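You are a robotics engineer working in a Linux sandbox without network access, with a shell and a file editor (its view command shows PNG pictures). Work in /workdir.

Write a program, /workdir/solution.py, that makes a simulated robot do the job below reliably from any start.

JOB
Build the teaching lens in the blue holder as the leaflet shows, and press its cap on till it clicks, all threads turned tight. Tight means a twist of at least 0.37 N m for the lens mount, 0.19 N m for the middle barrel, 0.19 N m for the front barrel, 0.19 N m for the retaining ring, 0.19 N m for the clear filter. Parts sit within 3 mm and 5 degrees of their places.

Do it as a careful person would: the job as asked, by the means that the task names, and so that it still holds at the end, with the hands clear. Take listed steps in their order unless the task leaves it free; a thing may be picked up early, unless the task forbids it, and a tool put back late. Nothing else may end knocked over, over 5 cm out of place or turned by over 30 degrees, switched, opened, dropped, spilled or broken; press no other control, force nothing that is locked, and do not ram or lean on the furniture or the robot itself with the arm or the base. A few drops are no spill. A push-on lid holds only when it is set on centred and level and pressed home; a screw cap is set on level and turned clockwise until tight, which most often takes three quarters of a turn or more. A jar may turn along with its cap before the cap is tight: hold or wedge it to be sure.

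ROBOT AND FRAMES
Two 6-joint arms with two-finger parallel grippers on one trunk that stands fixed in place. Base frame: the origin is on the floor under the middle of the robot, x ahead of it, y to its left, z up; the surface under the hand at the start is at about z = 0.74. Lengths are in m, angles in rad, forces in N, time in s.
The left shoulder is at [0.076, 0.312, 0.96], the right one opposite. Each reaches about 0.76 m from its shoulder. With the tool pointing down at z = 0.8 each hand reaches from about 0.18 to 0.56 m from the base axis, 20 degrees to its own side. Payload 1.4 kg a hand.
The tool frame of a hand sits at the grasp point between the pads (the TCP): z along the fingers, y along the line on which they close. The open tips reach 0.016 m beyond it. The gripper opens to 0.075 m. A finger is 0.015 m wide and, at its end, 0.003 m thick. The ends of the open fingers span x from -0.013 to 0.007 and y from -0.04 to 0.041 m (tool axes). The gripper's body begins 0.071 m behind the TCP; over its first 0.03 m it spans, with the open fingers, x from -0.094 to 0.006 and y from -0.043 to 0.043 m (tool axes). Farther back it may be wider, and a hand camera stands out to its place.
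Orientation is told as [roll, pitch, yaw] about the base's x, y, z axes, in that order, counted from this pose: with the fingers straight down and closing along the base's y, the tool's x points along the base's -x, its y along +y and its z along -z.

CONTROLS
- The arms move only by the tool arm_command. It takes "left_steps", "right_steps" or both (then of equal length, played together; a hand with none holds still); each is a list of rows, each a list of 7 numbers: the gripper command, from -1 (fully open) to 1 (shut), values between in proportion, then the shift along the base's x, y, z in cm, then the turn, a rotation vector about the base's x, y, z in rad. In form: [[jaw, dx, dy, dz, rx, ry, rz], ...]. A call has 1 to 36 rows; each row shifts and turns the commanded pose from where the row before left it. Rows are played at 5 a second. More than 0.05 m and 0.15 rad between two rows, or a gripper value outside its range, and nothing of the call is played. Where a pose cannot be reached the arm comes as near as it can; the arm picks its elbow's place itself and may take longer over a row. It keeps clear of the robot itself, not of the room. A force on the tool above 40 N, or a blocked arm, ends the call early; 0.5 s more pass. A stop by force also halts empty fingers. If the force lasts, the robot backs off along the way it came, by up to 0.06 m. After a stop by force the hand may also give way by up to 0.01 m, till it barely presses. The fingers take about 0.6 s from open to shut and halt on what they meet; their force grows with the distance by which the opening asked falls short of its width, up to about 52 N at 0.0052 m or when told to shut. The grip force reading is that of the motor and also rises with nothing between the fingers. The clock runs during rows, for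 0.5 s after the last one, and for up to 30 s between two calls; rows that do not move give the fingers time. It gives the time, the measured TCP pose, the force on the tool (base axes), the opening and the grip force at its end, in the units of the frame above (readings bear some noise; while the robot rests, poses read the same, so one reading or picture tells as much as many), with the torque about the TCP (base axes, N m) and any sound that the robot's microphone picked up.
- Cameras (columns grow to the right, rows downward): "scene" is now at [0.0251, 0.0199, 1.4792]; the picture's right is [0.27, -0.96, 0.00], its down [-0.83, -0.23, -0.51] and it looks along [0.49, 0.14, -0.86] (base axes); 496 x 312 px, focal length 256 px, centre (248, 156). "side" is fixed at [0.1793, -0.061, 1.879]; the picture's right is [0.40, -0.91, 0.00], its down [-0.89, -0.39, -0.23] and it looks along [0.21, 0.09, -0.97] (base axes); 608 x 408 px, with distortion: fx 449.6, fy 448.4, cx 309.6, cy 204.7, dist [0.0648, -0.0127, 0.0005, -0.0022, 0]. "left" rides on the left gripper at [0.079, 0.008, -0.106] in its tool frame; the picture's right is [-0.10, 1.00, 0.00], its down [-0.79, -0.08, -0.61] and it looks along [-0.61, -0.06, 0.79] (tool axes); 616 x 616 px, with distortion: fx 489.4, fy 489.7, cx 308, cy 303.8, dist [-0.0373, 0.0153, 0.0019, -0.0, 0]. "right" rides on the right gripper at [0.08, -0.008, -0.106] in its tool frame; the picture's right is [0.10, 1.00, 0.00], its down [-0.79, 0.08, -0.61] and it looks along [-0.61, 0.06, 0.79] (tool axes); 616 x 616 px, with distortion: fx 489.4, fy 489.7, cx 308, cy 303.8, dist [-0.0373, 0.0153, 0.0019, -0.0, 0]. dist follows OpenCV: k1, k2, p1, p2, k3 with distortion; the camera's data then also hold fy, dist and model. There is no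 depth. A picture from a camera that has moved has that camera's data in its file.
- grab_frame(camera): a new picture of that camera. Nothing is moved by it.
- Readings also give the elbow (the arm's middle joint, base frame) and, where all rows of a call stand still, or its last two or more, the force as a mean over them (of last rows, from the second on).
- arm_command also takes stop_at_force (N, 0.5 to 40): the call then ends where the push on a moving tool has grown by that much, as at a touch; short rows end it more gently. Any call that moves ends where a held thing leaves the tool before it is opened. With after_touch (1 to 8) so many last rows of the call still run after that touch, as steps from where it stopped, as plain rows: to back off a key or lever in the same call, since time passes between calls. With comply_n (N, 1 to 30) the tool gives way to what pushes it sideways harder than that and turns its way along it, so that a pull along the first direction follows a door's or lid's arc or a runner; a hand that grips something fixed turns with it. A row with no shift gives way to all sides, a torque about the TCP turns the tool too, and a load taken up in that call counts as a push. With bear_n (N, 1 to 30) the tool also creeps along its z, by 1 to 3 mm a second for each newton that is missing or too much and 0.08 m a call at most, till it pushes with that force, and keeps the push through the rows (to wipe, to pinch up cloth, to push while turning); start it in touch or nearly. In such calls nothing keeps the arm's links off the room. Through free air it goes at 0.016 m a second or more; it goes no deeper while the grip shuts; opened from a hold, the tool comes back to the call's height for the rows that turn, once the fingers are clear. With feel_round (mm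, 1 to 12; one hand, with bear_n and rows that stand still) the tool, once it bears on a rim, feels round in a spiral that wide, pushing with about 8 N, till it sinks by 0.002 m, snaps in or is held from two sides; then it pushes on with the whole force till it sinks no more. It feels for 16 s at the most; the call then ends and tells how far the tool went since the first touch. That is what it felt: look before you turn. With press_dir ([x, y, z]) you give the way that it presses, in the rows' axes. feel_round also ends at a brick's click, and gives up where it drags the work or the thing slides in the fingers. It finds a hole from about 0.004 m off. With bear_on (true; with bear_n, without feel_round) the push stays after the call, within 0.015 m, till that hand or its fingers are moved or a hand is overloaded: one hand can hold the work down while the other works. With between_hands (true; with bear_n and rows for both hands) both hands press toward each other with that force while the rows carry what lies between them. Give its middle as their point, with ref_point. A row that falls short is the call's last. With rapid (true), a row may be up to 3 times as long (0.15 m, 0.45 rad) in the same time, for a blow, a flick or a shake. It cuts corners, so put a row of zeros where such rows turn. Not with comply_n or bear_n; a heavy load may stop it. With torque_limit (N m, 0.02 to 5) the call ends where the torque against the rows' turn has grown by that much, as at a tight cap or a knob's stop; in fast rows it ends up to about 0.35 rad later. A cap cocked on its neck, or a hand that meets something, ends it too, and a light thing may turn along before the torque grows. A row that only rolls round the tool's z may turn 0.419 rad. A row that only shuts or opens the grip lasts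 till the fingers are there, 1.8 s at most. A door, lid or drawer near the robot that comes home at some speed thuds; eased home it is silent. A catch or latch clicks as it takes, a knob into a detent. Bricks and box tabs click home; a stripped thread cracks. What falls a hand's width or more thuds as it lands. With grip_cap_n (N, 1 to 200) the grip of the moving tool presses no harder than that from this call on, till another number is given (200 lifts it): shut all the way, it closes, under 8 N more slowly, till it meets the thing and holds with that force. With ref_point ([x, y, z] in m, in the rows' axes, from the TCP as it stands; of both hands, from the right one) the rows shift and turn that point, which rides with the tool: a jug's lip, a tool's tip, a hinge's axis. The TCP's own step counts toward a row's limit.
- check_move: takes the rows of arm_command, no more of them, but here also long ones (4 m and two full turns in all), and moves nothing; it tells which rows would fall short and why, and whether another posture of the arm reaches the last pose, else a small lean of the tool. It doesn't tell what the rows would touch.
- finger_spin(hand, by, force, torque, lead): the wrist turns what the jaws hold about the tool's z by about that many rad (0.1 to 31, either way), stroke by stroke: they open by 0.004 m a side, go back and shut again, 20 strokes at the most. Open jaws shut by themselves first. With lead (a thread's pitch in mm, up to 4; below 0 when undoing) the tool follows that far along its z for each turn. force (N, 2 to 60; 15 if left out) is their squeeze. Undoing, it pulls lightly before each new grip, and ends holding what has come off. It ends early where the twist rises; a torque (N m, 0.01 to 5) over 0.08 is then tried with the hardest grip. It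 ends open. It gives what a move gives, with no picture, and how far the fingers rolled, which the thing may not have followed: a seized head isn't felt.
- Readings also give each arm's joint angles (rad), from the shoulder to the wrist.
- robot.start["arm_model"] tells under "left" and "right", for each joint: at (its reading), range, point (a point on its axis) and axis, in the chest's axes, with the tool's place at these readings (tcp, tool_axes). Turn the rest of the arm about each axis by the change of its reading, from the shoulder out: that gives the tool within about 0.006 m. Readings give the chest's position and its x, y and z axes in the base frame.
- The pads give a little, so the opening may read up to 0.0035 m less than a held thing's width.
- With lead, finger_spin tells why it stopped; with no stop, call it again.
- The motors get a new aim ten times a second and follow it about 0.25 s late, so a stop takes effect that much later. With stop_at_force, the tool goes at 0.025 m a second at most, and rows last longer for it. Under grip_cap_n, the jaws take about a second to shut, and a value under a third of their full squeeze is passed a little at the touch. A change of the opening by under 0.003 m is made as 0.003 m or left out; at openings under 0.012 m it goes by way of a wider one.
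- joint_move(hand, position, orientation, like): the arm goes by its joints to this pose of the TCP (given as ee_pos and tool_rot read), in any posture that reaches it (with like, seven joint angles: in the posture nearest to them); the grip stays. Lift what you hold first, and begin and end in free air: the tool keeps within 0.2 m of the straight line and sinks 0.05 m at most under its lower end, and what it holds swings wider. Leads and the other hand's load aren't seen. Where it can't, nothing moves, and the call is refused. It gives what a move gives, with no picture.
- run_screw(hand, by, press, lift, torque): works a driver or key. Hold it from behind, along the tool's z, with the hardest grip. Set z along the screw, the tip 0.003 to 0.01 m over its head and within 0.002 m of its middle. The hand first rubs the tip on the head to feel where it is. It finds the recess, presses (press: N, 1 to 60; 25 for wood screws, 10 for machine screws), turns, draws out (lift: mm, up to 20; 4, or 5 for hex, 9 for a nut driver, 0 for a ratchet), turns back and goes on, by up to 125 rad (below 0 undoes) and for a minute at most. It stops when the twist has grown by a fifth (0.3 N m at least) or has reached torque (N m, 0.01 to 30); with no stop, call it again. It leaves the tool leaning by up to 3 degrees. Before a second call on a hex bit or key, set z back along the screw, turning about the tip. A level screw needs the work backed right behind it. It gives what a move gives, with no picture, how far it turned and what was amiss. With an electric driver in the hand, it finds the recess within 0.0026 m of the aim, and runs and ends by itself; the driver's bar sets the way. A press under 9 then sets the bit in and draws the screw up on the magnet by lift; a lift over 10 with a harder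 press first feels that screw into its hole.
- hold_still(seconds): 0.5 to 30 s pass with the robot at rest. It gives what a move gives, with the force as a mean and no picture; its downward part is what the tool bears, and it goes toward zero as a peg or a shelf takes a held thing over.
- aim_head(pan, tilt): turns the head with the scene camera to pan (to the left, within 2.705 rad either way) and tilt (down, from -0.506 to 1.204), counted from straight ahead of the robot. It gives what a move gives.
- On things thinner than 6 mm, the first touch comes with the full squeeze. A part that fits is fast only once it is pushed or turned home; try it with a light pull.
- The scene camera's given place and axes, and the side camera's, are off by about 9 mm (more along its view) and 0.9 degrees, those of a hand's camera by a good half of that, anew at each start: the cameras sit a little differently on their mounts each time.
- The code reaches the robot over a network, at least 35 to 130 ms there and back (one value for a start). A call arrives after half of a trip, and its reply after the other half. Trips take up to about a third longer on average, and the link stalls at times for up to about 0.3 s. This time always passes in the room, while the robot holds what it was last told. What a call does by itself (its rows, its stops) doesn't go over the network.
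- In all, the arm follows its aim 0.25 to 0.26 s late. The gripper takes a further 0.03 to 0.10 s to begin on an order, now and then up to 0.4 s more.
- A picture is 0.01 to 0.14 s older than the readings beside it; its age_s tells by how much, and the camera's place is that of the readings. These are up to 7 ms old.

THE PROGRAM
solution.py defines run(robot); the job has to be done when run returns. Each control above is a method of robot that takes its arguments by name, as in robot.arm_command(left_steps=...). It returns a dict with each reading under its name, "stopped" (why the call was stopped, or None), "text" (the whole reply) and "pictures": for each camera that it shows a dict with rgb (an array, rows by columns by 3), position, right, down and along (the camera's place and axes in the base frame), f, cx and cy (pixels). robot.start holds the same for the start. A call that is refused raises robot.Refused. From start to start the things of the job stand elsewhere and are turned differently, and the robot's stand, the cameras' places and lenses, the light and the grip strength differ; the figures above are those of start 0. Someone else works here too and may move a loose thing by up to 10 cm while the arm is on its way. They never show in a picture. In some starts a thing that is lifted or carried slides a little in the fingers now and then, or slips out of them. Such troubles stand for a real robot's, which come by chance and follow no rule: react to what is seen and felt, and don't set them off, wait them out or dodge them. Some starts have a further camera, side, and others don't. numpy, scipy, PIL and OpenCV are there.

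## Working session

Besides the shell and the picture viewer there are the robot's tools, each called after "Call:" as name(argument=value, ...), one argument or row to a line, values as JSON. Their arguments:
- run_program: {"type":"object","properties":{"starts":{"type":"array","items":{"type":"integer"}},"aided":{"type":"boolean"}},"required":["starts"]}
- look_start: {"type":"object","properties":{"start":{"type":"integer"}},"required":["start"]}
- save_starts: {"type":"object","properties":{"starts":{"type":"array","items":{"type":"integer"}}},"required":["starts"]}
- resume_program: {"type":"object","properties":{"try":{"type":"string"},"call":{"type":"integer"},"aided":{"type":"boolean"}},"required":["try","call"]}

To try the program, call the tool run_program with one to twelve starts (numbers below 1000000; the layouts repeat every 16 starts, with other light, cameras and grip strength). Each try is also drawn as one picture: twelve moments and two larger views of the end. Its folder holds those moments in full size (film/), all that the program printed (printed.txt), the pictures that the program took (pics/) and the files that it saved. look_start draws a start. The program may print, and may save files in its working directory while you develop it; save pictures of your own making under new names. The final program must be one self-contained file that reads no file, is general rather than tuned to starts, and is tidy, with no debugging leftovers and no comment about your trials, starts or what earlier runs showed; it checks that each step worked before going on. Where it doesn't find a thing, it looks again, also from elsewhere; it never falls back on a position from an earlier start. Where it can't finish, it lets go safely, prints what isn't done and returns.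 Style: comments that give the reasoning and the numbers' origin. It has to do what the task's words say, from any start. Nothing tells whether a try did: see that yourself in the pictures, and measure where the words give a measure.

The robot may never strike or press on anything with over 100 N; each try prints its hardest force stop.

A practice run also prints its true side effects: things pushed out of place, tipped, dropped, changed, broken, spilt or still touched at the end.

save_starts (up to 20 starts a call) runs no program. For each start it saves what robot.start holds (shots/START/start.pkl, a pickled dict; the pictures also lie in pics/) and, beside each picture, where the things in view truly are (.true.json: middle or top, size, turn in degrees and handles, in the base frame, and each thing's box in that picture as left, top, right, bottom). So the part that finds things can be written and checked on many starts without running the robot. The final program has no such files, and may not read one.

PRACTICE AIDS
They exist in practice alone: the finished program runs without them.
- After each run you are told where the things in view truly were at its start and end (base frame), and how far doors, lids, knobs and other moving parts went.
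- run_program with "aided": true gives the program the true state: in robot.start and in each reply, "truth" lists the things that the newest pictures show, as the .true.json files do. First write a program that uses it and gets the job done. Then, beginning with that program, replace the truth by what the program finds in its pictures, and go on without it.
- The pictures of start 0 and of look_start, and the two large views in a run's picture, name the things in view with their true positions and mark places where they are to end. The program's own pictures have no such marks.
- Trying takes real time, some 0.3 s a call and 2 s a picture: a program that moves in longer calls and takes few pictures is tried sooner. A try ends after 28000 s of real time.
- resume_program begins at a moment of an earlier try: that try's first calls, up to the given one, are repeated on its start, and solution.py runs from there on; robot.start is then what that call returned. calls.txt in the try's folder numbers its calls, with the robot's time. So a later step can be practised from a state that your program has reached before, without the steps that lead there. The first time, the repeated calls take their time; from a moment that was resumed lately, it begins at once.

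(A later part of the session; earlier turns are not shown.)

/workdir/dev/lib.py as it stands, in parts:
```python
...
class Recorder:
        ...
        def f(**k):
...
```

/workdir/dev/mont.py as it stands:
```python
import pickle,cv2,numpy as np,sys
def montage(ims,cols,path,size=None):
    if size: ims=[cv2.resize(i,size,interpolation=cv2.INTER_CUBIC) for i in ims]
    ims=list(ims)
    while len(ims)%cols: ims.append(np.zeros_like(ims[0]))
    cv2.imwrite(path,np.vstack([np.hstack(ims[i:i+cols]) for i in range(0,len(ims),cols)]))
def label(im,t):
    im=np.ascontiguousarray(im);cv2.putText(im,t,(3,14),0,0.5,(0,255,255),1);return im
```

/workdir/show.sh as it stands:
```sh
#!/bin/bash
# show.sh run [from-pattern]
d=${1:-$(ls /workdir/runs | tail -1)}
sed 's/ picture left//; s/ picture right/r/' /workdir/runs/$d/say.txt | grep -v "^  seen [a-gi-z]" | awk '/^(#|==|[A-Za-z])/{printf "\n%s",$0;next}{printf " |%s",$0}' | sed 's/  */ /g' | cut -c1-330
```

```bash
cd /workdir; ./show.sh | sed 's/ T \[[^]]* \(-\?[0-9.]*\)\]/ Tz \1/; s/t=[0-9]* //' | cut -c1-400 | awk '/CHECKPOINT.*built middle/{f=1} f' | head -130
```

```text
== CHECKPOINT 366 built middle barrel
fetch iris unit [0.363 0.527 0.74 ] (np.float64(1.7763568394002506e-16), np.float64(0.6429728468244618), np.float64(0.42))
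#367 l rows 20 p [0.3617 0.5233 0.8167] yaw 0.65 F [-1.9, -1.0, 1.3] Tz 0.0 op 0.0487 0.2 
#368
#369 l rows 2 p [0.3566 0.5246 0.8196] yaw 0.65 F [-0.2, -0.4, -0.7] Tz 0.02 op 0.0487 0.2 
#370 l rows 6 p [0.3584 0.5258 0.7723] yaw 0.65 F [-0.5, -0.2, 0.1] Tz -0.01 op 0.0487 0.0 
#371
#372 l rows 2 p [0.3588 0.5257 0.7681] yaw 0.65 F [-0.9, -0.5, -0.1] Tz 0.01 op 0.0487 0.0 
#373 l rows 2 p [0.3593 0.5256 0.766 ] yaw 0.65 F [-1.0, -0.2, -0.1] Tz 0.0 op 0.0487 0.0 
#374 l rows 2 p [0.3605 0.5241 0.7674] yaw 0.64 F [0.7, 0.8, 0.7] Tz -0.01 op 0.0487 0.2 
#375 l rows 2 p [0.36 0.5242 0.7666] yaw 0.65 F [0.9, 0.7, 0.0] Tz -0.01 op 0.0487 0.1 | settled [-0.7774 0.056 -0.1576]
#376 l rows 1 p [0.3596 0.5246 0.7662] yaw 0.64 F [0.33, 0.2, 0.92] Tz 0.01 op 0.0347 55.4 
#377 l rows 4 p [0.3578 0.5228 0.8235] yaw 0.65 F [-1.2, -0.8, -0.9] Tz -0.02 op 0.0347 54.7 
#378 | load iris unit score 0.86 moved [ 0.6 -0.4 0.5] [-0.1 -0.2 0.1]
#379 l rows 21 p [0.5174 0.1422 0.8684] yaw -0.32 F [-0.5, 1.0, 0.1] Tz 0.0 op 0.0347 54.9 
#380 | load iris unit score 0.86 moved [ 0.2 0. -0.2] [ 0. 0.1 -0. ] | seen holder score 0.64 share 0.71 miss [-0.8 -0. -0. ] [-0.4 0. 0. ] | TRUTH iris unit [0.522, 0.142, 0.851] foot [0.842, 0.86] yaw -40.0 tilt 0 | held est [0.5205 0.1416 0.841 ] rel [ 0.7 1.5 101. ] [0.2 0.1]
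#381 l rows 2 p [0.5182 0.1416 0.8612] yaw -0.32 F [-0.1, 0.1, 0.1] Tz 0.04 op 0.0347 54.8 
#382 l rows 2 p [0.5157 0.142 0.8545] yaw -0.33 F [-0.9, -0.2, 0.0] Tz 0.0 op 0.0347 54.9 
#383 l rows 2 p [0.5161 0.1416 0.8562] yaw -0.33 F [-0.2, -0.5, -0.8] Tz 0.0 op 0.0347 54.8 
#384 | load iris unit score 0.87 moved [ 0.1 0. -0.1] [-0. 0. 0.] | seen holder score 0.62 share 0.75 miss [-0.5 0.2 0.2] [-0.4 0.1 0.1] | TRUTH iris unit [0.521, 0.141, 0.839] foot [0.83, 0.848] yaw -41.0 tilt 0 | held est [0.5192 0.14 0.8291] rel [-0.6 -0.1 89.1] [ 0.2 -0.1]
== CHECKPOINT 384 hover iris unit
#385 l rows 2 p [0.5171 0.1406 0.8566] yaw -0.34 F [-0.5, 0.0, -0.1] Tz -0.03 op 0.0347 54.5 
#386 l rows 2 p [0.5171 0.1406 0.8566] yaw -0.34 F [0.4, -0.4, 0.3] Tz 0.0 op 0.0347 55.2 
#387 l rows 2 p [0.5163 0.1409 0.8557] yaw -0.34 F [-0.2, -0.4, 0.1] Tz 0.03 op 0.0347 54.9 | seek foot [-0.6 -0.1 88.5] [ 0.1 -0. ]
#388 l rows 3 p [0.5155 0.1423 0.85 ] yaw -0.33 F [0.49, -0.09, 0.12] Tz 0.01 op 0.0347 55.1 | seek foot [-1.4 1.7 82.5] [0.1 0. ]
#389 l rows 3 p [0.5154 0.1411 0.8439] yaw -0.33 F [0.78, 0.35, 0.23] Tz -0.01 op 0.0347 54.6 | seek foot [-2. -0.4 75.8] [ 0.4 -0.1]
#390 l rows 3 p [0.5153 0.1411 0.8423] yaw -0.33 F [-2.27, 1.02, 4.39] Tz 0.0 op 0.0347 54.6 | seek foot [-1.8 -0. 74.9] [ 0.5 -0.1]
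#391 l rows 3 p [0.5159 0.1409 0.8433] yaw -0.33 F [-3.38, 1.19, 3.89] Tz 0.0 op 0.0347 54.7 | seek foot [-1.7 0.3 75. ] [ 0.7 -0.2]
#392 | load iris unit score 0.75 moved [ 0.1 -0. -0.1] [-0. -0. 0.] | seen holder score 0.63 share 0.73 miss [ 0.2 -0.4 -0.2] [ 0.6 -0. -0. ] | TRUTH iris unit [0.52, 0.14, 0.825] foot [0.816, 0.834] yaw -41.0 tilt 0 | held est [0.5181 0.14 0.8154] rel [-1.7 -0.1 75.4] [ 0.6 -0.2]
== CHECKPOINT 392 in iris unit
#393 l rows 2 p [0.5159 0.1403 0.8441] yaw -0.32 F [-0.1, 0.4, 0.6] Tz -0.02 op 0.0347 54.9 
#394 l rows 1 p [0.5154 0.1405 0.8435] yaw -0.32 F [-1.5, 0.89, 0.12] Tz -0.05 op 0.0487 0.1 
#395 l rows 3 p [0.5149 0.1404 0.8649] yaw -0.32 F [-1.5, 0.9, -1.3] Tz -0.02 op 0.0487 0.1 
#396 | TRUTH iris unit [0.519, 0.14, 0.825] foot [0.816, 0.834] yaw -40.0 tilt 0
SEAT iris unit 0.07599999999999996 | seen holder score 0.65 share 0.86 miss [-0.2 1. 0.1] [-0.5 0.1 0.2]
== CHECKPOINT 396 built iris unit
fetch flat lens cell [ 0.4791 -0.1991 0.74 ] None
relay right 0.23634486023452603 0.35 (array([ 0.32, -0.08, 0.74]), np.float64(0.7022569315090059))
#397 l rows 17 p [0.2423 0.5178 0.963 ] yaw 0.61 F [1.1, 1.2, 0.8] Tz 0.02 op 0.0487 0.1 
#398 r rows 16 p [ 0.4713 -0.2013 0.8129] yaw 0.23 F [-1.1, -0.3, 0.2] Tz -0.02 op 0.0489 0.1 
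#399r
#400 r rows 2 p [ 0.4722 -0.2021 0.8154] yaw 0.23 F [-0.5, -0.6, -0.2] Tz -0.02 op 0.0489 0.1 
#401 r rows 6 p [ 0.4746 -0.2015 0.765 ] yaw 0.23 F [0.8, -0.2, 0.1] Tz 0.0 op 0.0489 0.1 
#402r
#403 r rows 2 p [ 0.4751 -0.2013 0.7616] yaw 0.23 F [-0.1, 1.0, -0.6] Tz -0.01 op 0.0489 0.0 
#404 r rows 2 p [ 0.4743 -0.2011 0.7611] yaw 0.23 F [-0.4, -1.3, -0.2] Tz 0.04 op 0.0489 0.1 
#405 r rows 2 p [ 0.4753 -0.2 0.7603] yaw 0.24 F [-0.8, 0.3, -0.1] Tz 0.02 op 0.0489 0.0 | settled [0.042 0.0286 0.3691]
#406 r rows 1 p [ 0.4761 -0.1998 0.7601] yaw 0.24 F [-0.04, 0.05, 0.94] Tz 0.0 op 0.0344 55.5 
#407 r rows 4 p [ 0.4716 -0.2014 0.8134] yaw 0.24 F [2.1, 0.1, -1.6] Tz 0.0 op 0.0344 54.8 
#408r | load flat lens cell score 0.82 moved [-1. -0.1 0.1] [ 0. 0. -0.]
#409 r rows 12 p [ 0.3156 -0.0838 0.8186] yaw 0.70 F [0.2, 0.4, -0.1] Tz 0.0 op 0.0344 54.6 
#410r | load flat lens cell score 0.82 moved [ 0. -0. -0.] [ 0.1 0. -0.1] | seen holder score 0.73 share 0.40 miss [-0.6 1.3 2. ] [-0.5 0.1 0.2]
#411 r rows 6 p [ 0.315 -0.0834 0.764 ] yaw 0.70 F [-0.6, 0.2, 0.1] Tz 0.02 op 0.0344 54.9 
#412 r rows 3 p [ 0.3138 -0.0859 0.7597] yaw 0.70 F [-1.5, -0.45, 5.83] Tz 0.0 op 0.0344 55.1 | down at [ 0.3164 -0.0835 0.7392]
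#413 r rows 2 p [ 0.3142 -0.0857 0.76 ] yaw 0.70 F [-0.7, -0.5, 1.2] Tz -0.02 op 0.0344 55.0 
#414 r rows 1 p [ 0.3138 -0.0861 0.7598] yaw 0.70 F [0.59, 0.69, 0.17] Tz 0.01 op 0.0483 0.0 
#415 r rows 3 p [ 0.3109 -0.0881 0.8145] yaw 0.70 F [0.5, 0.3, -0.5] Tz -0.01 op 0.0483 0.0 
fetch flat lens cell [ 0.3164 -0.0835 0.74 ] (np.float64(1.7763568394002506e-16), np.float64(-0.981515303609146), np.float64(0.42))
#416 r rows 17 p [ 0.2373 -0.5216 0.9626] yaw -0.60 F [-0.2, 0.2, -0.6] Tz 0.01 op 0.0483 0.2 
#417 l rows 22 p [ 0.3095 -0.081 0.8151] yaw -0.97 F [0.7, 0.6, 0.6] Tz -0.01 op 0.0487 0.1 
#418
#419 l rows 2 p [ 0.3116 -0.0782 0.8161] yaw -0.97 F [-0.1, -0.4, -0.9] Tz -0.01 op 0.0487 0.0 
#420 l rows 6 p [ 0.314 -0.0811 0.768 ] yaw -0.97 F [0.3, -1.1, 0.3] Tz 0.02 op 0.0487 0.2 
#421
#422 l rows 2 p [ 0.3138 -0.0799 0.7624] yaw -0.97 F [0.1, -0.6, 1.0] Tz 0.0 op 0.0487 0.1 
#423 l rows 2 p [ 0.3128 -0.078 0.7599] yaw -0.98 F [0.0, 1.2, 0.3] Tz -0.01 op 0.0487 0.0 
#424 l rows 2 p [ 0.3131 -0.0783 0.7608] yaw -0.98 F [1.8, -2.3, -1.0] Tz 0.0 op 0.0487 0.0 
#425 l rows 2 p [ 0.3129 -0.078 0.7599] yaw -0.98 F [-0.2, -0.8, -0.5] Tz 0.01 op 0.0487 0.0 | settled [ 0.3139 -0.8247 0.1858]
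#426 l rows 1 p [ 0.3131 -0.0781 0.76 ] yaw -0.98 F [-0.31, 0.14, 0.9] Tz -0.01 op 0.0344 54.8 
#427 l rows 4 p [ 0.3125 -0.0752 0.8122] yaw -0.98 F [-0.6, 0.5, -0.8] Tz 0.0 op 0.0344 55.3 
#428 | load flat lens cell score 0.87 moved [0.2 0.1 0.5] [ 0.1 0.2 -0.1]
#429 l rows 17 p [0.5141 0.1431 0.8708] yaw -0.33 F [0.0, 0.4, -0.8] Tz 0.01 op 0.0344 54.5 
#430 | load flat lens cell score 0.92 moved [ 0. 0. -0.] [-0. -0. 0.] | seen holder score 0.64 share 0.76 miss [ 0.1 -0.3 -0. ] [-0.4 0.1 0.1] | TRUTH flat lens cell [0.52, 0.141, 0.859] foot [0.851, 0.867] yaw 76.0 tilt 0 | held est [0.5189 0.1413 0.8509] rel [ -0.9 1.2 110.9] [0.1 0.1]
#431 l rows 2 p [0.513 0.1429 0.8618] yaw -0.33 F [0.5, -0.4, 0.5] Tz -0.02 op 0.0344 55.4 
#432 l rows 2 p [0.5148 0.1409 0.8568] yaw -0.33 F [-2.9, 1.0, -0.5] Tz -0.01 op 0.0344 54.7 
#433 l rows 2 p [0.5149 0.1425 0.8567] yaw -0.33 F [-0.1, 0.5, -0.2] Tz -0.01 op 0.0344 54.7 
#434 | load flat lens cell score 0.89 moved [ 0.1 -0. -0.1] [ 0. 0. -0.] | seen holder score 0.63 share 0.78 miss [ 0.1 0.3 -0.1] [-0.4 0. 0. ] | TRUTH flat lens cell [0.521, 0.141, 0.844] foot [0.836, 0.851] yaw 76.0 tilt 0 | held est [0.5191 0.1408 0.8357] rel [-0.7 0.7 95.7] [ 0.3 -0. ]
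== CHECKPOINT 434 hover flat lens cell
#435 l rows 2 p [0.5155 0.1418 0.8567] yaw -0.33 F [-0.6, 0.2, -0.5] Tz 0.01 op 0.0344 55.2 | seek foot [-0.2 0.1 95.8] [0.2 0.1]
#436 l rows 3 p [0.5135 0.142 0.852 ] yaw -0.34 F [-0.11, 0.07, -0.02] Tz 0.0 op 0.0344 54.6 | seek foot [-1.9 0.6 91.2] [0.2 0.1]
#437 l rows 3 p [0.5141 0.1419 0.851 ] yaw -0.34 F [-2.08, 0.57, 1.77] Tz 0.0 op 0.0344 54.7 | seek foot [-1.4 0.4 90.1] [0.3 0. ]
#438 l rows 3 p [0.514 0.1419 0.8504] yaw -0.34 F [-2.49, 0.43, 2.48] Tz -0.01 op 0.0344 55.2 | seek foot [-1.3 0.5 90. ] [ 0.5 -0. ]
#439 | load flat lens cell score 0.90 moved [-0.2 0. 0.3] [-0. -0.1 0. ] | seen holder score 0.62 share 0.76 miss [-0.1 -0.4 -0.1] [-0.2 -0. -0. ] | TRUTH flat lens cell [0.52, 0.141, 0.839] foot [0.831, 0.846] yaw 75.0 tilt 0 | held est [0.519 0.1405 0.8302] rel [-0.8 0.4 90.2] [0.3 0. ]
== CHECKPOINT 439 in flat lens cell
#440 l rows 2 p [0.5142 0.1418 0.8516] yaw -0.33 F [0.9, 0.0, 1.9] Tz -0.02 op 0.0344 54.7 
#441 l rows 1 p [0.5138 0.142 0.8515] yaw -0.34 F [-0.3, 0.34, 0.17] Tz 0.02 op 0.0483 0.0 
#442 l rows 3 p [0.513 0.1418 0.8768] yaw -0.33 F [2.6, -0.5, -0.1] Tz -0.03 op 0.0483 0.0 
#443 | TRUTH flat lens cell [0.52, 0.141, 0.839] foot [0.831, 0.846] yaw 76.0 tilt 0
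SEAT flat lens cell 0.09150000000000003 | seen holder score 0.64 share 0.78 miss [-0.7 0.9 0.1] [-0.6 -0. -0.1]
== CHECKPOINT 443 built flat lens cell
fetch focus ring [0.5783 0.0357 0.74 ] (np.float64(0.10000000000000019), np.float64(-0.4715680677517008), np.float64(0.47))
#444 l rows 12 p [0.5759 0.0322 0.8122] yaw -0.46 F [0.1, 0.7, 1.0] Tz -0.02 op 0.0703 0.1 
#445
#446 l rows 2 p [0.5741 0.0376 0.8149] yaw -0.46 F [-4.6, 2.5, -0.4] Tz 0.04 op 0.0703 0.1 
#447 l rows 5 p [0.5728 0.0363 0.7685] yaw -0.47 F [2.9, -0.7, 0.7] Tz -0.02 op 0.0703 0.0 
#448
#449 l rows 2 p [0.5748 0.0376 0.7676] yaw -0.46 F [5.2, -3.3, -0.9] Tz 0.0 op 0.0703 0.1 
#450 l rows 2 p [0.5749 0.0376 0.7634] yaw -0.46 F [-2.8, 1.3, 0.8] Tz 0.0 op 0.0703 0.0 | settled [-0.2509 0.1109 0.6251]
#451 l rows 1 p [0.5755 0.0383 0.7635] yaw -0.47 F [0.21, 0.03, 0.54] Tz -0.01 op 0.0367 52.0 
#452 l rows 4 p [0.5719 0.0378 0.814 ] yaw -0.46 F [0.7, -1.0, -0.9] Tz 0.01 op 0.0367 51.3 
#453 | load focus ring score 0.28 moved [ 1.7 -3.6 0.1] [ 0.6 0.5 -0.3]
#454 l rows 11 p [0.5168 0.1416 0.8862] yaw -0.32 F [0.0, -0.4, -0.4] Tz -0.01 op 0.0367 51.1 
#455 | load focus ring score 0.31 moved [ 0.7 -3.1 1.7] [ 0.5 0.4 -0.2] | seen holder score 0.67 share 0.54 miss [ 0.3 -0.3 -0.2] [-0.4 -0. -0.1] | TRUTH focus ring [0.52, 0.141, 0.874] foot [0.862, 0.887] yaw 179.0 tilt 0 | held est [0.5199 0.1396 0.8625] rel [ 0.1 -0.5 122.5] [0.2 0.1]
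#456 l rows 2 p [0.5155 0.142 0.8755] yaw -0.32 F [0.4, -0.7, 0.1] Tz 0.01 op 0.0367 51.5 
#457 l rows 2 p [0.5164 0.1429 0.8739] yaw -0.33 F [0.8, 0.0, -0.3] Tz -0.02 op 0.0367 51.1 
#458 l rows 2 p [0.5166 0.1422 0.8744] yaw -0.34 F [0.7, -0.3, -0.8] Tz 0.0 op 0.0367 50.8 
#459 | load focus ring score 0.31 moved [ 0.6 -2.3 2.2] [ 0.6 0.4 -0.3] | seen holder score 0.63 share 0.57 miss [ 0.6 0.4 -0.6] [-0.2 -0. -0.1] | TRUTH focus ring [0.519, 0.142, 0.861] foot [0.849, 0.874] yaw 179.0 tilt 0 | held est [0.5194 0.14 0.8494] rel [ -0.5 -0.1 109.4] [ 0. -0.1]
== CHECKPOINT 459 hover focus ring
#460 l rows 4 p [0.5177 0.1407 0.8691] yaw -0.34 F [-0.7, 0.9, 10.5] Tz -0.02 op 0.0367 50.8 
#461 l rows 2 p [0.5178 0.1411 0.8678] yaw -0.34 F [-4.4, 1.9, 14.9] Tz -0.08 op 0.0367 51.6 
#462 l rows 2 p [0.518 0.139 0.8674] yaw -0.34 F [-10.1, 4.9, 19.4] Tz -0.08 op 0.0367 51.0 
#463 | load focus ring score 0.32 moved [-1.9 3.2 6. ] [-1.4 0.5 0.7] | seen holder score 0.59 share 0.53 miss [-1.1 -2.6 1.3] [0. 0. 0.1] | TRUTH focus ring [0.521, 0.14, 0.858] foot [0.845, 0.871] yaw 179.0 tilt 2 | held est [0.5226 0.1378 0.8452] rel [ 2.7 -2.3 105.2] [-1.2 0.8]
#464 l rows 2 p [0.5195 0.1405 0.8675] yaw -0.34 F [-10.8, 4.1, 26.1] Tz -0.16 op 0.0367 51.1 
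#465 l rows 2 p [0.5195 0.1405 0.8622] yaw -0.34 F [-12.7, 5.7, 30.5] Tz -0.13 op 0.0367 51.6 
#466 l rows 2 p [0.5176 0.1401 0.8713] yaw -0.34 F [1.2, 0.3, 1.6] Tz 0.0 op 0.0367 51.0 stopped in row 2 (left hand): the arm was blocked; the commanded pose is now the measured one {'stops so far': 1, 'stopped in row 2 (left hand)': 'the arm was blocked; the commanded pose is now the measured one'} | seek fo
#467 l rows 3 p [0.522 0.1399 0.8702] yaw -0.34 F [-0.81, 0.26, 4.27] Tz -0.01 op 0.0367 51.3 {'stops so far': 1} | seek foot [ 5.7 -3. 106.5] [-1.3 0.8]
#468 l rows 3 p [0.5213 0.1392 0.8706] yaw -0.34 F [-0.11, 0.07, 4.64] Tz -0.04 op 0.0367 51.2 {'stops so far': 1} | seek foot [ 5.4 -3.1 106.7] [-1.8 0.9]
#469 l rows 3 p [0.5206 0.1398 0.8699] yaw -0.34 F [1.5, -0.65, 5.59] Tz -0.02 op 0.0367 51.4 {'stops so far': 1} | seek foot [ 5.1 -2.7 106.2] [-2.5 1.1]
#470 l rows 3 p [0.5204 0.1405 0.8699] yaw -0.34 F [1.58, -0.92, 5.81] Tz 0.0 op 0.0367 51.1 {'stops so far': 1} | seek foot [ 4.9 -2. 106.5] [-3.3 1.4]
#471 l rows 3 p [0.5191 0.1409 0.8701] yaw -0.34 F [1.79, -0.45, 5.12] Tz 0.03 op 0.0367 51.8 {'stops so far': 1} | seek foot [ 4.3 -2. 106.4] [-3.9 1.6]
#472 l rows 3 p [0.5184 0.1422 0.8698] yaw -0.34 F [3.29, -0.94, 4.05] Tz 0.03 op 0.0367 51.4 {'stops so far': 1} | seek foot [ 3.5 -0.8 106.6] [-4.3 1.7]
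#473 l rows 3 p [0.518 0.1423 0.8703] yaw -0.34 F [2.79, -1.03, 4.94] Tz 0.04 op 0.0367 51.6 {'stops so far': 1} | seek foot [ 2.8 -0.6 106.8] [-4.6 1.8]
#474 l rows 3 p [0.5175 0.1428 0.8706] yaw -0.33 F [3.05, -1.62, 4.02] Tz 0.04 op 0.0367 51.2 {'stops so far': 1} | seek foot [ 2.4 -0.2 106.9] [-4.9 1.8]
#475 l rows 3 p [0.517 0.143 0.8703] yaw -0.33 F [2.86, -1.37, 4.33] Tz 0.03 op 0.0367 51.2 {'stops so far': 1} | seek foot [ 1.9 -0.8 106.4] [-5.1 2. ]
#476 l rows 3 p [0.5158 0.1424 0.8694] yaw -0.34 F [3.28, -1.34, 4.49] Tz 0.04 op 0.0367 50.9 {'stops so far': 1} | seek foot [ 1.3 -0.9 106.7] [-5.2 2.1]
#477 l rows 3 p [0.5146 0.1438 0.8699] yaw -0.33 F [2.92, -1.04, 4.0] Tz 0.02 op 0.0367 50.8 {'stops so far': 1} | seek foot [ 0. 0.5 106.4] [-5.2 2. ]
#478 | load focus ring score 0.32 moved [-1.6 3.8 6.4] [-1.3 0.6 0.6] | seen holder score 0.62 share 0.51 miss [ 0.8 -0.6 -2.2] [0.2 0. 0.1] | TRUTH focus ring [0.519, 0.142, 0.858] foot [0.844, 0.873] yaw 177.0 tilt 3 | held est [0.5207 0.1393 0.8465] rel [ 0.9 -0.8 106.5] [-5.3 2. ]
== CHECKPOINT 478 in focus ring
#479 l rows 2 p [0.5216 0.1392 0.8716] yaw -0.34 F [-3.7, 0.8, 2.5] Tz 0.0 op 0.0367 51.8 {'stops so far': 1}
#480 l rows 1 p [0.5207 0.141 0.8694] yaw -0.33 F [0.15, -0.07, 0.98] Tz -0.03 op 0.0708 0.0 {'stops so far': 1}
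```

View /workdir/runs/015_start14/film.png

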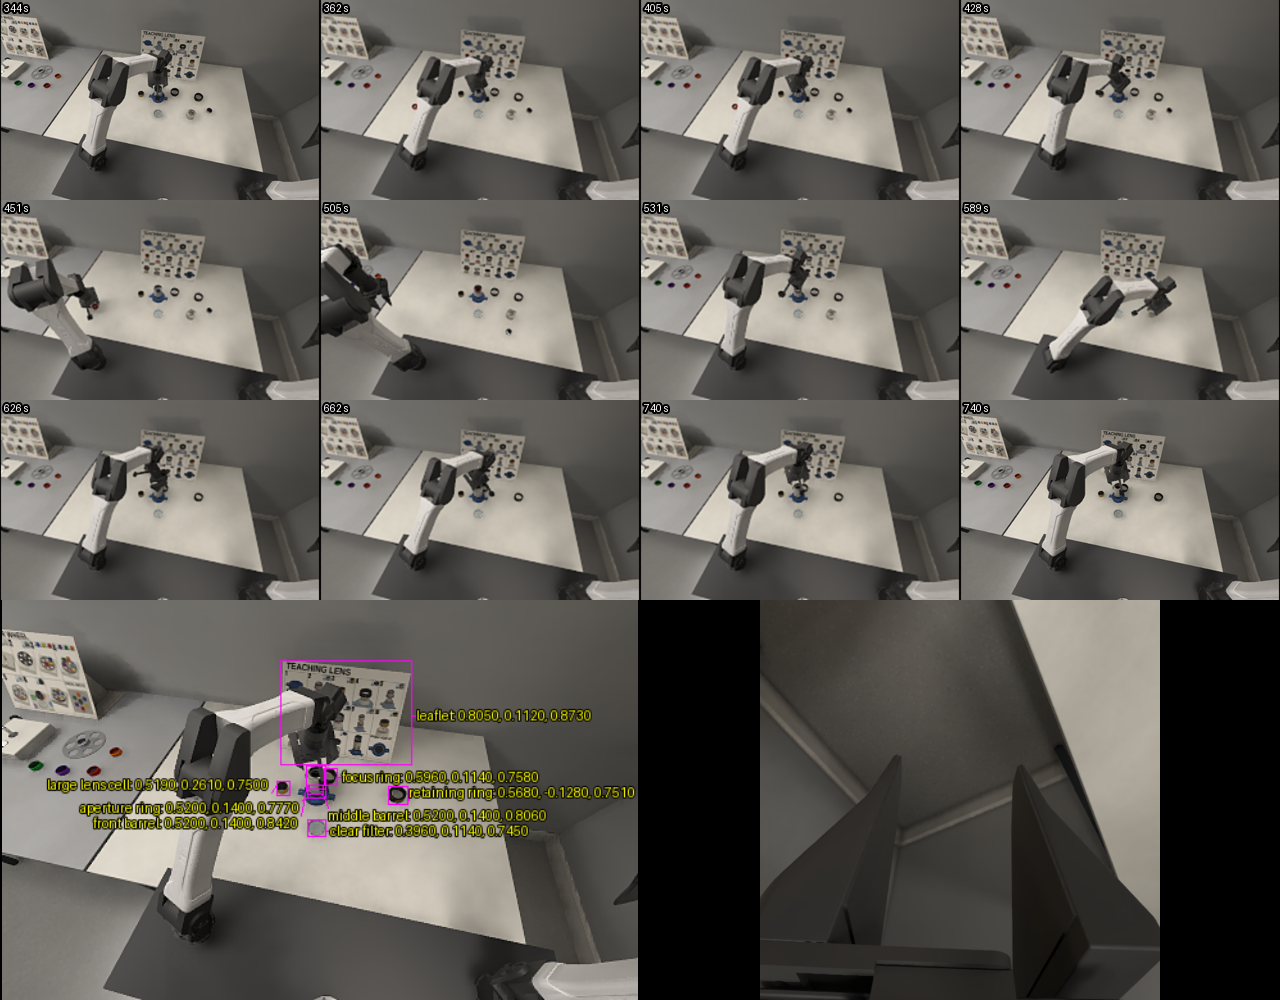

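```bash
cd /workdir; ls runs/015_start14/pics | grep png | tr '\n' ' '; cat > dev/pics.py <<'EOF'
import sys,pickle,os,cv2,numpy as np,re
from mont import *
def picmap(run):
    """call number -> picture file"""
    log=pickle.load(open(f'/workdir/runs/{run}/log.pkl','rb'))
    calls=[e['n'] for e in log if e['name']=='grab_frame']
    files=sorted((f for f in os.listdir(f'/workdir/runs/{run}/pics') if f.endswith('.png') and not f.startswith('000')),key=lambda f:int(f.split('_')[0]))
    return dict(zip(calls[::-1],files[::-1]))
if __name__=='__main__':
    run=sys.argv[1];m=picmap(run);ims=[]
    box=os.environ.get('BOX');g=float(os.environ.get('G',0.7))
    for n in sys.argv[2:]:
        im=cv2.imread(f'/workdir/runs/{run}/pics/{m[int(n)]}');im=(255*(im/255.)**g).astype(np.uint8)
        if box: x0,y0,x1,y1=map(int,box.split(','));im=im[y0:y1,x0:x1]
        s=int(os.environ.get('S',500));im=cv2.resize(im,(s,int(s*im.shape[0]/im.shape[1])),interpolation=cv2.INTER_CUBIC)
        ims.append(label(im,n+' '+m[int(n)]))
    montage(ims,min(len(ims),int(os.environ.get('C',3))),'/workdir/v/a.png')
EOF
cd dev; BOX=130,0,490,400 python3 pics.py 015_start14 448 453 459 463 478 443
```

```text
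394_left.png 399_left.png 403_left.png 407_left.png 411_left.png 413_left.png 416_left.png 424_left.png 426_left.png 430_left.png 438_left.png 442_left.png 446_right.png 449_right.png 455_right.png 457_right.png 466_left.png 469_left.png 476_left.png 478_left.png 482_left.png 487_left.png 492_left.png 494_left.png 497_left.png 502_left.png 504_left.png 508_left.png 512_left.png 528_left.png 532_left.png 534_left.png 537_left.png 545_left.png 547_left.png 551_left.png 555_left.png 560_left.png 562_left.png 571_left.png 579_left.png 587_left.png 596_left.png 604_left.png 613_left.png 621_left.png 629_left.png 633_left.png 637_left.png 642_left.png 
```

View /workdir/v/a.png

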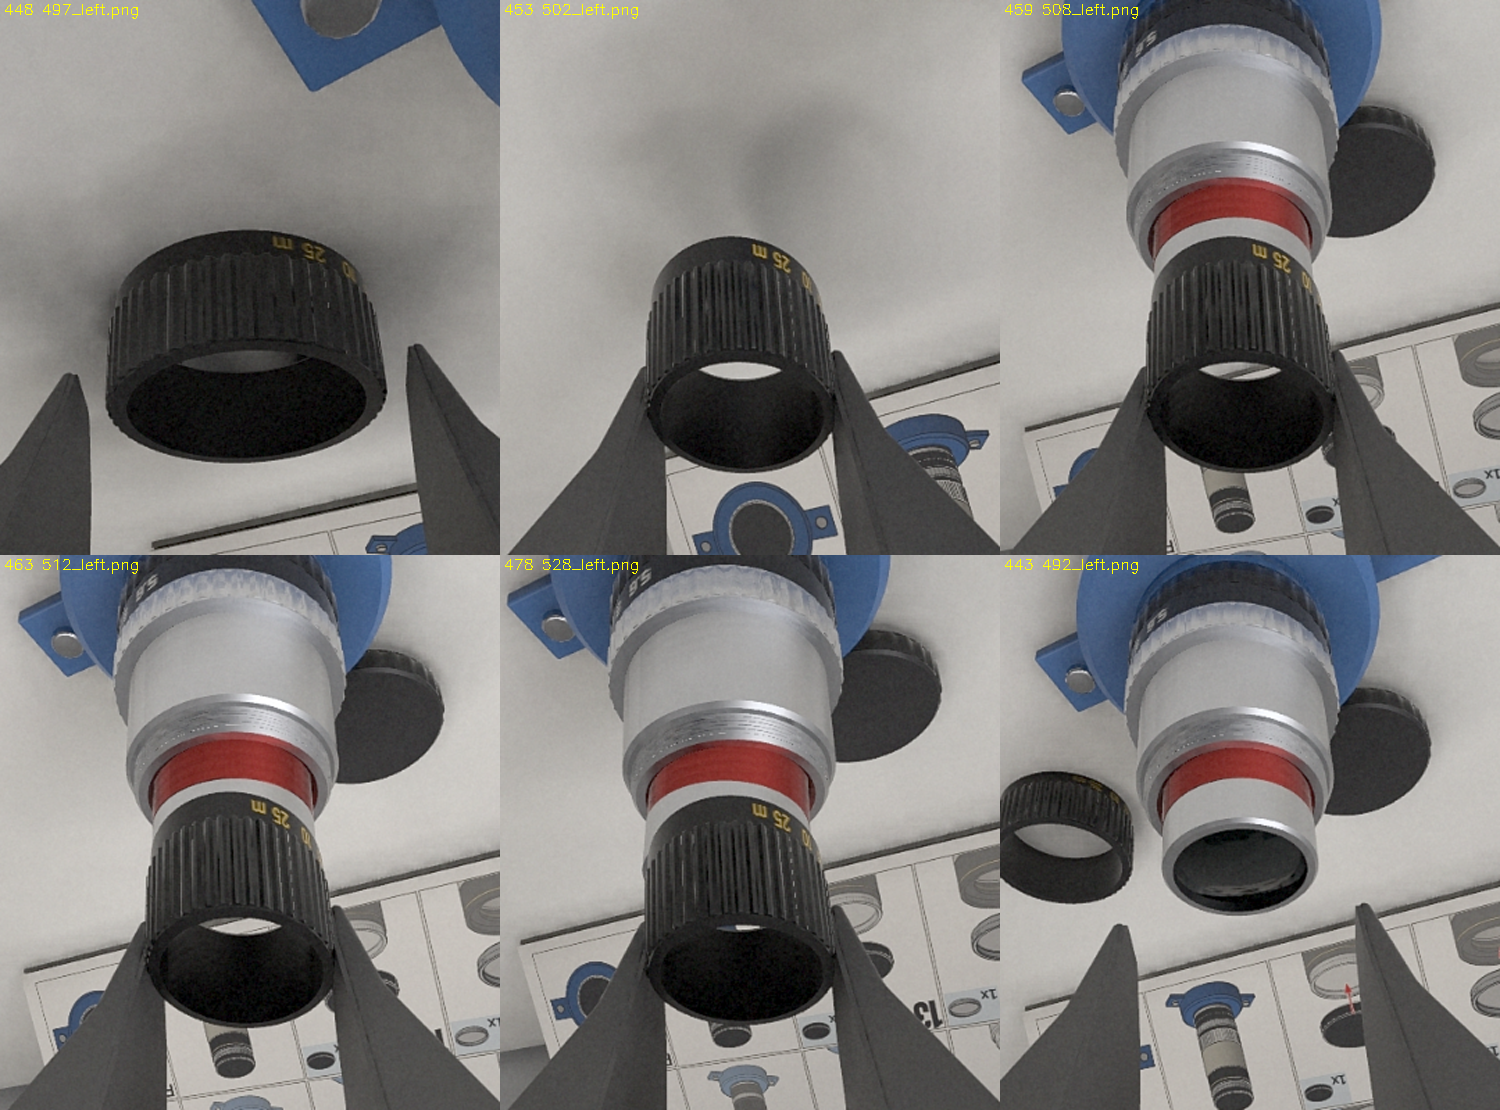

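```bash
cd /workdir; ./show.sh | sed 's/ T \[[^]]* \(-\?[0-9.]*\)\]/ Tz \1/; s/t=[0-9]* //; s/{.stops so far.: 1}//' | cut -c1-330 | awk '/CHECKPOINT.*built focus/{f=1} f' | grep -v "rows [12] .*op 0.07" | head -130
```

```text
== CHECKPOINT 482 built focus ring
fetch front barrel [ 0.4245 -0.0851 0.74 ] (np.float64(1.7763568394002506e-16), np.float64(-0.8128631803420383), np.float64(0.42))
#483 l rows 17 p [ 0.4325 -0.0963 0.8092] yaw -0.81 F [0.4, 0.3, -0.2] Tz 0.01 op 0.0708 0.1 
#484
#485 l rows 3 p [ 0.4253 -0.0854 0.8209] yaw -0.81 F [1.7, -0.4, 0.3] Tz 0.0 op 0.0708 0.1 
#486 l rows 5 p [ 0.4254 -0.0838 0.7737] yaw -0.81 F [2.4, -1.2, -0.6] Tz 0.03 op 0.0708 0.0 
#487
#492 l rows 1 p [ 0.4204 -0.0827 0.7764] yaw -0.82 F [-0.49, 0.49, -0.29] Tz 0.05 op 0.0569 55.4 
#493 l rows 4 p [ 0.4207 -0.0796 0.8151] yaw -0.81 F [-1.1, 1.2, -1.0] Tz 0.01 op 0.0569 54.6 
#494 | load front barrel score 0.71 moved [ 2.3 -1. -0.9] [-0.1 0.6 0. ]
#495 l rows 17 p [0.5169 0.1383 0.8822] yaw 0.27 F [0.5, 0.2, -0.9] Tz 0.02 op 0.0569 55.2 
#496 | load front barrel score 0.72 moved [ 0. -0.1 0. ] [ 0.1 0.1 -0.1] | seen holder score 0.65 share 0.49 miss [0.9 0.3 0.1] [-0.2 0. -0. ] | TRUTH front barrel [0.52, 0.139, 0.868] foot [0.846, 0.891] yaw 24.0 tilt 1 | held est [0.5191 0.1385 0.8456] rel [ -0.7 -1.6 105.6] [ 0.6 -0.5]
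#497 l rows 2 p [0.5168 0.1382 0.8744] yaw 0.26 F [-2.6, 1.3, -1.1] Tz -0.04 op 0.0569 55.0 
#498 l rows 2 p [0.5173 0.14 0.8813] yaw 0.26 F [4.0, -1.5, -1.5] Tz 0.04 op 0.0569 55.1 
#499 l rows 2 p [0.517 0.1399 0.8854] yaw 0.26 F [0.4, -0.3, -1.4] Tz 0.02 op 0.0569 55.0 
#500 | load front barrel score 0.71 moved [ 0. 0. -0.] [-0. 0. 0.] | seen holder score 0.67 share 0.50 miss [-0.1 0.6 -0.1] [-0.2 -0. -0.1] | TRUTH front barrel [0.52, 0.141, 0.871] foot [0.849, 0.894] yaw 24.0 tilt 1 | held est [0.5188 0.1407 0.8484] rel [ -1. 0.6 108.4] [ 0.5 -0.3]
== CHECKPOINT 500 hover front barrel
#501 l rows 3 p [0.5177 0.1388 0.8713] yaw 0.26 F [0.3, -0.4, -0.7] Tz -0.01 op 0.0569 55.0 
#502 l rows 2 p [0.5167 0.1393 0.866 ] yaw 0.26 F [0.6, 0.5, -1.3] Tz 0.0 op 0.0569 55.3 
#503 l rows 2 p [0.5172 0.1392 0.8664] yaw 0.27 F [-0.4, 0.7, -0.8] Tz 0.01 op 0.0569 54.9 
#504 | load front barrel score 0.76 moved [ 0. -0.1 -0. ] [ 0. 0. -0.] | seen holder score 0.63 share 0.52 miss [ 0.7 -0. 0.3] [ 0.3 -0.1 -0.1] | TRUTH front barrel [0.52, 0.14, 0.852] foot [0.83, 0.874] yaw 24.0 tilt 0 | held est [0.5197 0.1396 0.8292] rel [-0.1 -0.5 89.2] [0.1 0.2]
#505 l rows 2 p [0.5177 0.1395 0.8654] yaw 0.27 F [-0.6, -0.1, -1.0] Tz 0.02 op 0.0569 54.9  | seek foot [-0. -0.4 88.6] [-0.1 0.3]
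#506 l rows 3 p [0.5169 0.1389 0.8595] yaw 0.27 F [0.68, -1.04, -1.13] Tz 0.04 op 0.0569 54.2  | seek foot [-0.5 -0.5 82.3] [-0.1 0.3]
#507 l rows 3 p [0.5169 0.1397 0.859 ] yaw 0.27 F [0.69, -0.91, 4.89] Tz 0.07 op 0.0569 55.0  | seek foot [-0.3 0. 81.9] [-0.1 0.3]
#508 l rows 3 p [0.5167 0.1391 0.859 ] yaw 0.27 F [1.36, -0.8, 4.79] Tz 0.02 op 0.0569 55.0  | seek foot [-0.4 -0.2 81.7] [-0.2 0.2]
#509 | load front barrel score 0.76 moved [ 0.1 -0. -0.1] [ 0. 0.2 -0. ] | seen holder score 0.66 share 0.53 miss [ 0. -0.5 0.3] [ 0.4 -0. -0. ] | TRUTH front barrel [0.52, 0.14, 0.845] foot [0.823, 0.867] yaw 24.0 tilt 0 | held est [0.5193 0.1401 0.8221] rel [-0.5 -0.1 82.1] [-0. 0.3]
== CHECKPOINT 509 in front barrel
swing -1.2000000000000002 1.2000000000000002 tilt 0.427147427972669
#510 l rows 19 p [0.5192 0.1431 0.8574] yaw -1.53 F [-1.5, 0.4, 7.0] Tz 0.03 op 0.0569 54.8 {'torque_limit': 0.4}  | turn 1.80 foot [-0.6 0.6 81.2] [ 0.1 -0.1]
#511 | TRUTH front barrel [0.52, 0.14, 0.845] foot [0.823, 0.867] yaw -79.0 tilt 0
#512 l rows 2 p [0.5195 0.1423 0.8585] yaw -1.53 F [-1.3, 0.4, 3.7] Tz -0.03 op 0.0569 54.7 
#514 l rows 18 p [0.5206 0.1368 0.8492] yaw 0.87 F [-4.5, 2.3, -0.8] Tz -0.02 op 0.071 0.1 
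#517 l rows 1 p [0.5169 0.1368 0.8588] yaw 0.86 F [1.34, -0.66, -0.07] Tz 0.04 op 0.0571 54.6 
#518 l rows 24 p [0.5183 0.1429 0.857 ] yaw -1.53 F [-3.8, 1.2, 2.5] Tz 0.05 op 0.0571 55.4 {'torque_limit': 0.4}  | turn 4.19 foot [-0.4 -1.3 81.5] [-0.3 0.2]
#519 | TRUTH front barrel [0.52, 0.14, 0.845] foot [0.823, 0.867] yaw 145.0 tilt 0
#520 l rows 2 p [0.5189 0.1434 0.8576] yaw -1.52 F [-0.6, 0.8, 4.8] Tz -0.03 op 0.0571 55.4 
#522 l rows 18 p [0.5198 0.1367 0.8492] yaw 0.87 F [-4.5, 1.8, -0.3] Tz 0.0 op 0.0701 0.1 
#525 l rows 1 p [0.5169 0.1377 0.8593] yaw 0.86 F [0.13, -0.19, -0.19] Tz 0.04 op 0.0573 54.7 
#526 l rows 24 p [0.5192 0.1441 0.8578] yaw -1.53 F [-4.2, 1.6, 3.1] Tz 0.06 op 0.0573 55.5 {'torque_limit': 0.4}  | turn 6.58 foot [-1.3 -0.2 82. ] [-0.2 0.1]
#527 | TRUTH front barrel [0.52, 0.14, 0.844] foot [0.822, 0.866] yaw 8.0 tilt 0
#528 l rows 2 p [0.5191 0.1448 0.8583] yaw -1.53 F [2.9, -0.4, 4.4] Tz 0.03 op 0.0573 54.5 
#530 l rows 18 p [0.5207 0.1368 0.8487] yaw 0.86 F [-4.6, 1.7, 0.0] Tz -0.05 op 0.0703 0.1 
#533 l rows 1 p [0.5167 0.1373 0.8593] yaw 0.86 F [1.01, -0.32, -0.02] Tz 0.01 op 0.0573 55.2 
#534 l rows 24 p [0.5188 0.1437 0.8576] yaw -1.52 F [-3.3, 0.8, 2.4] Tz 0.1 op 0.0573 54.7 {'torque_limit': 0.4}  | turn 8.97 foot [-1. -1.6 80.9] [-0.5 0.8]
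#535 | TRUTH front barrel [0.52, 0.14, 0.844] foot [0.822, 0.866] yaw -129.0 tilt 0
#536 l rows 2 p [0.519 0.1435 0.858 ] yaw -1.52 F [2.6, 0.0, 5.5] Tz -0.08 op 0.0573 55.0 
#538 l rows 18 p [0.5219 0.1382 0.8482] yaw 0.87 F [-0.4, 0.8, -0.7] Tz -0.03 op 0.0703 0.0 
#541 l rows 1 p [0.5165 0.137 0.8594] yaw 0.86 F [-0.06, 0.37, -0.01] Tz -0.03 op 0.0575 55.1 
#542 l rows 24 p [0.5187 0.144 0.8579] yaw -1.52 F [-5.1, 1.0, 3.2] Tz 0.11 op 0.0575 54.9 {'torque_limit': 0.4}  | turn 11.35 foot [-1.2 -1.2 80.7] [-0.2 0.8]
#543 | TRUTH front barrel [0.52, 0.14, 0.843] foot [0.821, 0.866] yaw 94.0 tilt 0
#544 l rows 2 p [0.5195 0.1447 0.8578] yaw -1.52 F [-3.5, 0.6, 2.6] Tz 0.04 op 0.0575 54.7 
#546 l rows 18 p [0.5217 0.1384 0.8496] yaw 0.86 F [1.1, 0.1, 0.3] Tz -0.03 op 0.0706 0.1 
#549 l rows 1 p [0.5167 0.1378 0.8575] yaw 0.87 F [0.88, 0.03, -0.19] Tz -0.01 op 0.0573 54.9 
#550 l rows 25 p [0.5187 0.1443 0.8556] yaw -1.53 F [-5.2, 1.0, 2.5] Tz 0.06 op 0.0575 54.8 {'torque_limit': 0.4}  | turn 13.74 foot [-1.3 -0.6 79.6] [-0.3 0.5]
#551 | TRUTH front barrel [0.52, 0.14, 0.843] foot [0.821, 0.865] yaw -43.0 tilt 0
#552 l rows 2 p [0.5194 0.1447 0.8562] yaw -1.53 F [1.8, -0.4, 4.7] Tz -0.02 op 0.0573 55.0 
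#554 l rows 18 p [0.5207 0.1378 0.8493] yaw 0.86 F [-3.0, 1.8, 0.0] Tz 0.0 op 0.0706 0.1 
#557 l rows 1 p [0.5167 0.1373 0.855 ] yaw 0.87 F [0.11, -0.19, -0.07] Tz -0.01 op 0.0575 54.8 
#558 l rows 24 p [0.5191 0.1441 0.8542] yaw -1.53 F [-4.4, 1.7, 2.5] Tz 0.05 op 0.0575 55.3 {'torque_limit': 0.4}  | turn 16.14 foot [-1.1 -0.2 79.8] [-0.2 0.1]
#559 | TRUTH front barrel [0.52, 0.14, 0.843] foot [0.821, 0.865] yaw 180.0 tilt 0
#560 l rows 2 p [0.5197 0.1447 0.8546] yaw -1.53 F [-6.7, 1.4, 2.7] Tz 0.06 op 0.0575 53.9 
#562 l rows 18 p [0.5214 0.1373 0.851 ] yaw 0.87 F [-4.0, 1.5, 0.0] Tz 0.0 op 0.0706 0.1 
#565 l rows 1 p [0.5166 0.1371 0.8548] yaw 0.86 F [1.83, -0.37, 0.12] Tz 0.0 op 0.0573 55.0 
#566 l rows 24 p [0.5187 0.1431 0.8542] yaw -1.52 F [-2.4, -0.4, 1.8] Tz 0.16 op 0.0573 54.5 {'torque_limit': 0.4}  | turn 18.51 foot [-1.5 -1.8 79.8] [-0.3 0.5]
#567 | TRUTH front barrel [0.52, 0.14, 0.842] foot [0.82, 0.864] yaw 43.0 tilt 0
#568 l rows 2 p [0.5194 0.144 0.8536] yaw -1.51 F [-4.3, 1.3, 2.9] Tz 0.14 op 0.0573 54.9 
#570 l rows 18 p [0.5213 0.1376 0.8486] yaw 0.86 F [0.3, 0.4, -0.9] Tz -0.04 op 0.0703 0.0 
#573 l rows 1 p [0.5173 0.137 0.8562] yaw 0.87 F [0.29, 0.34, -0.11] Tz -0.08 op 0.0571 54.9 
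#574 l rows 25 p [0.5168 0.1403 0.8557] yaw 0.54 F [-1.2, -0.1, 0.6] Tz 0.08 op 0.0573 54.6 {'torque_limit': 0.4} stopped in row 6 (left hand): the torque grew by the amount asked; the commanded pose is now the measured one {'stops so far': 1, 'stopped in row 6 (left hand)': 'the torque grew by the amount aske
#575 | TRUTH front barrel [0.52, 0.14, 0.842] foot [0.82, 0.864] yaw 25.0 tilt 0
== CHECKPOINT 575 stopped
#576 l rows 3 p [0.5169 0.1392 0.8558] yaw 0.53 F [0.51, -1.17, 0.53] Tz 0.36 op 0.0573 54.9 
#577 l rows 3 p [0.5165 0.1399 0.8544] yaw 0.52 F [2.76, -3.2, 2.16] Tz 0.81 op 0.0573 55.6 
#578 l rows 3 p [0.517 0.1405 0.8555] yaw 0.51 F [1.51, -3.71, 2.27] Tz 1.01 op 0.0573 55.0 
#579 | TRUTH front barrel [0.52, 0.14, 0.842] foot [0.82, 0.864] yaw 24.0 tilt 0
#580 l rows 3 p [0.517 0.1399 0.8554] yaw 0.51 F [1.15, -3.9, 2.55] Tz 1.17 op 0.0573 55.1 
#581 l rows 3 p [0.5178 0.14 0.8554] yaw 0.49 F [-0.29, -2.99, 0.97] Tz 1.17 op 0.0573 55.0 
#582 l rows 3 p [0.5181 0.1408 0.8546] yaw 0.45 F [2.66, -3.68, 2.07] Tz 1.15 op 0.0575 54.9 
#583 | TRUTH front barrel [0.52, 0.14, 0.842] foot [0.82, 0.864] yaw 24.0 tilt 0
#584 l rows 2 p [0.5187 0.14 0.8549] yaw 0.46 F [-0.4, -0.9, -0.2] Tz 0.08 op 0.0575 54.8 
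#586 l rows 4 p [0.5191 0.1403 0.896 ] yaw 0.44 F [3.9, -1.6, 0.5] Tz 0.01 op 0.0706 0.0 
#587 | TRUTH front barrel [0.52, 0.14, 0.842] foot [0.82, 0.864] yaw 24.0 tilt 0
SEAT front barrel 0.08009999999999995 | seen holder score 0.72 share 0.57 miss [0.6 0.7 0.4] [ 0.1 -0. -0. ]
== CHECKPOINT 587 built front barrel
```

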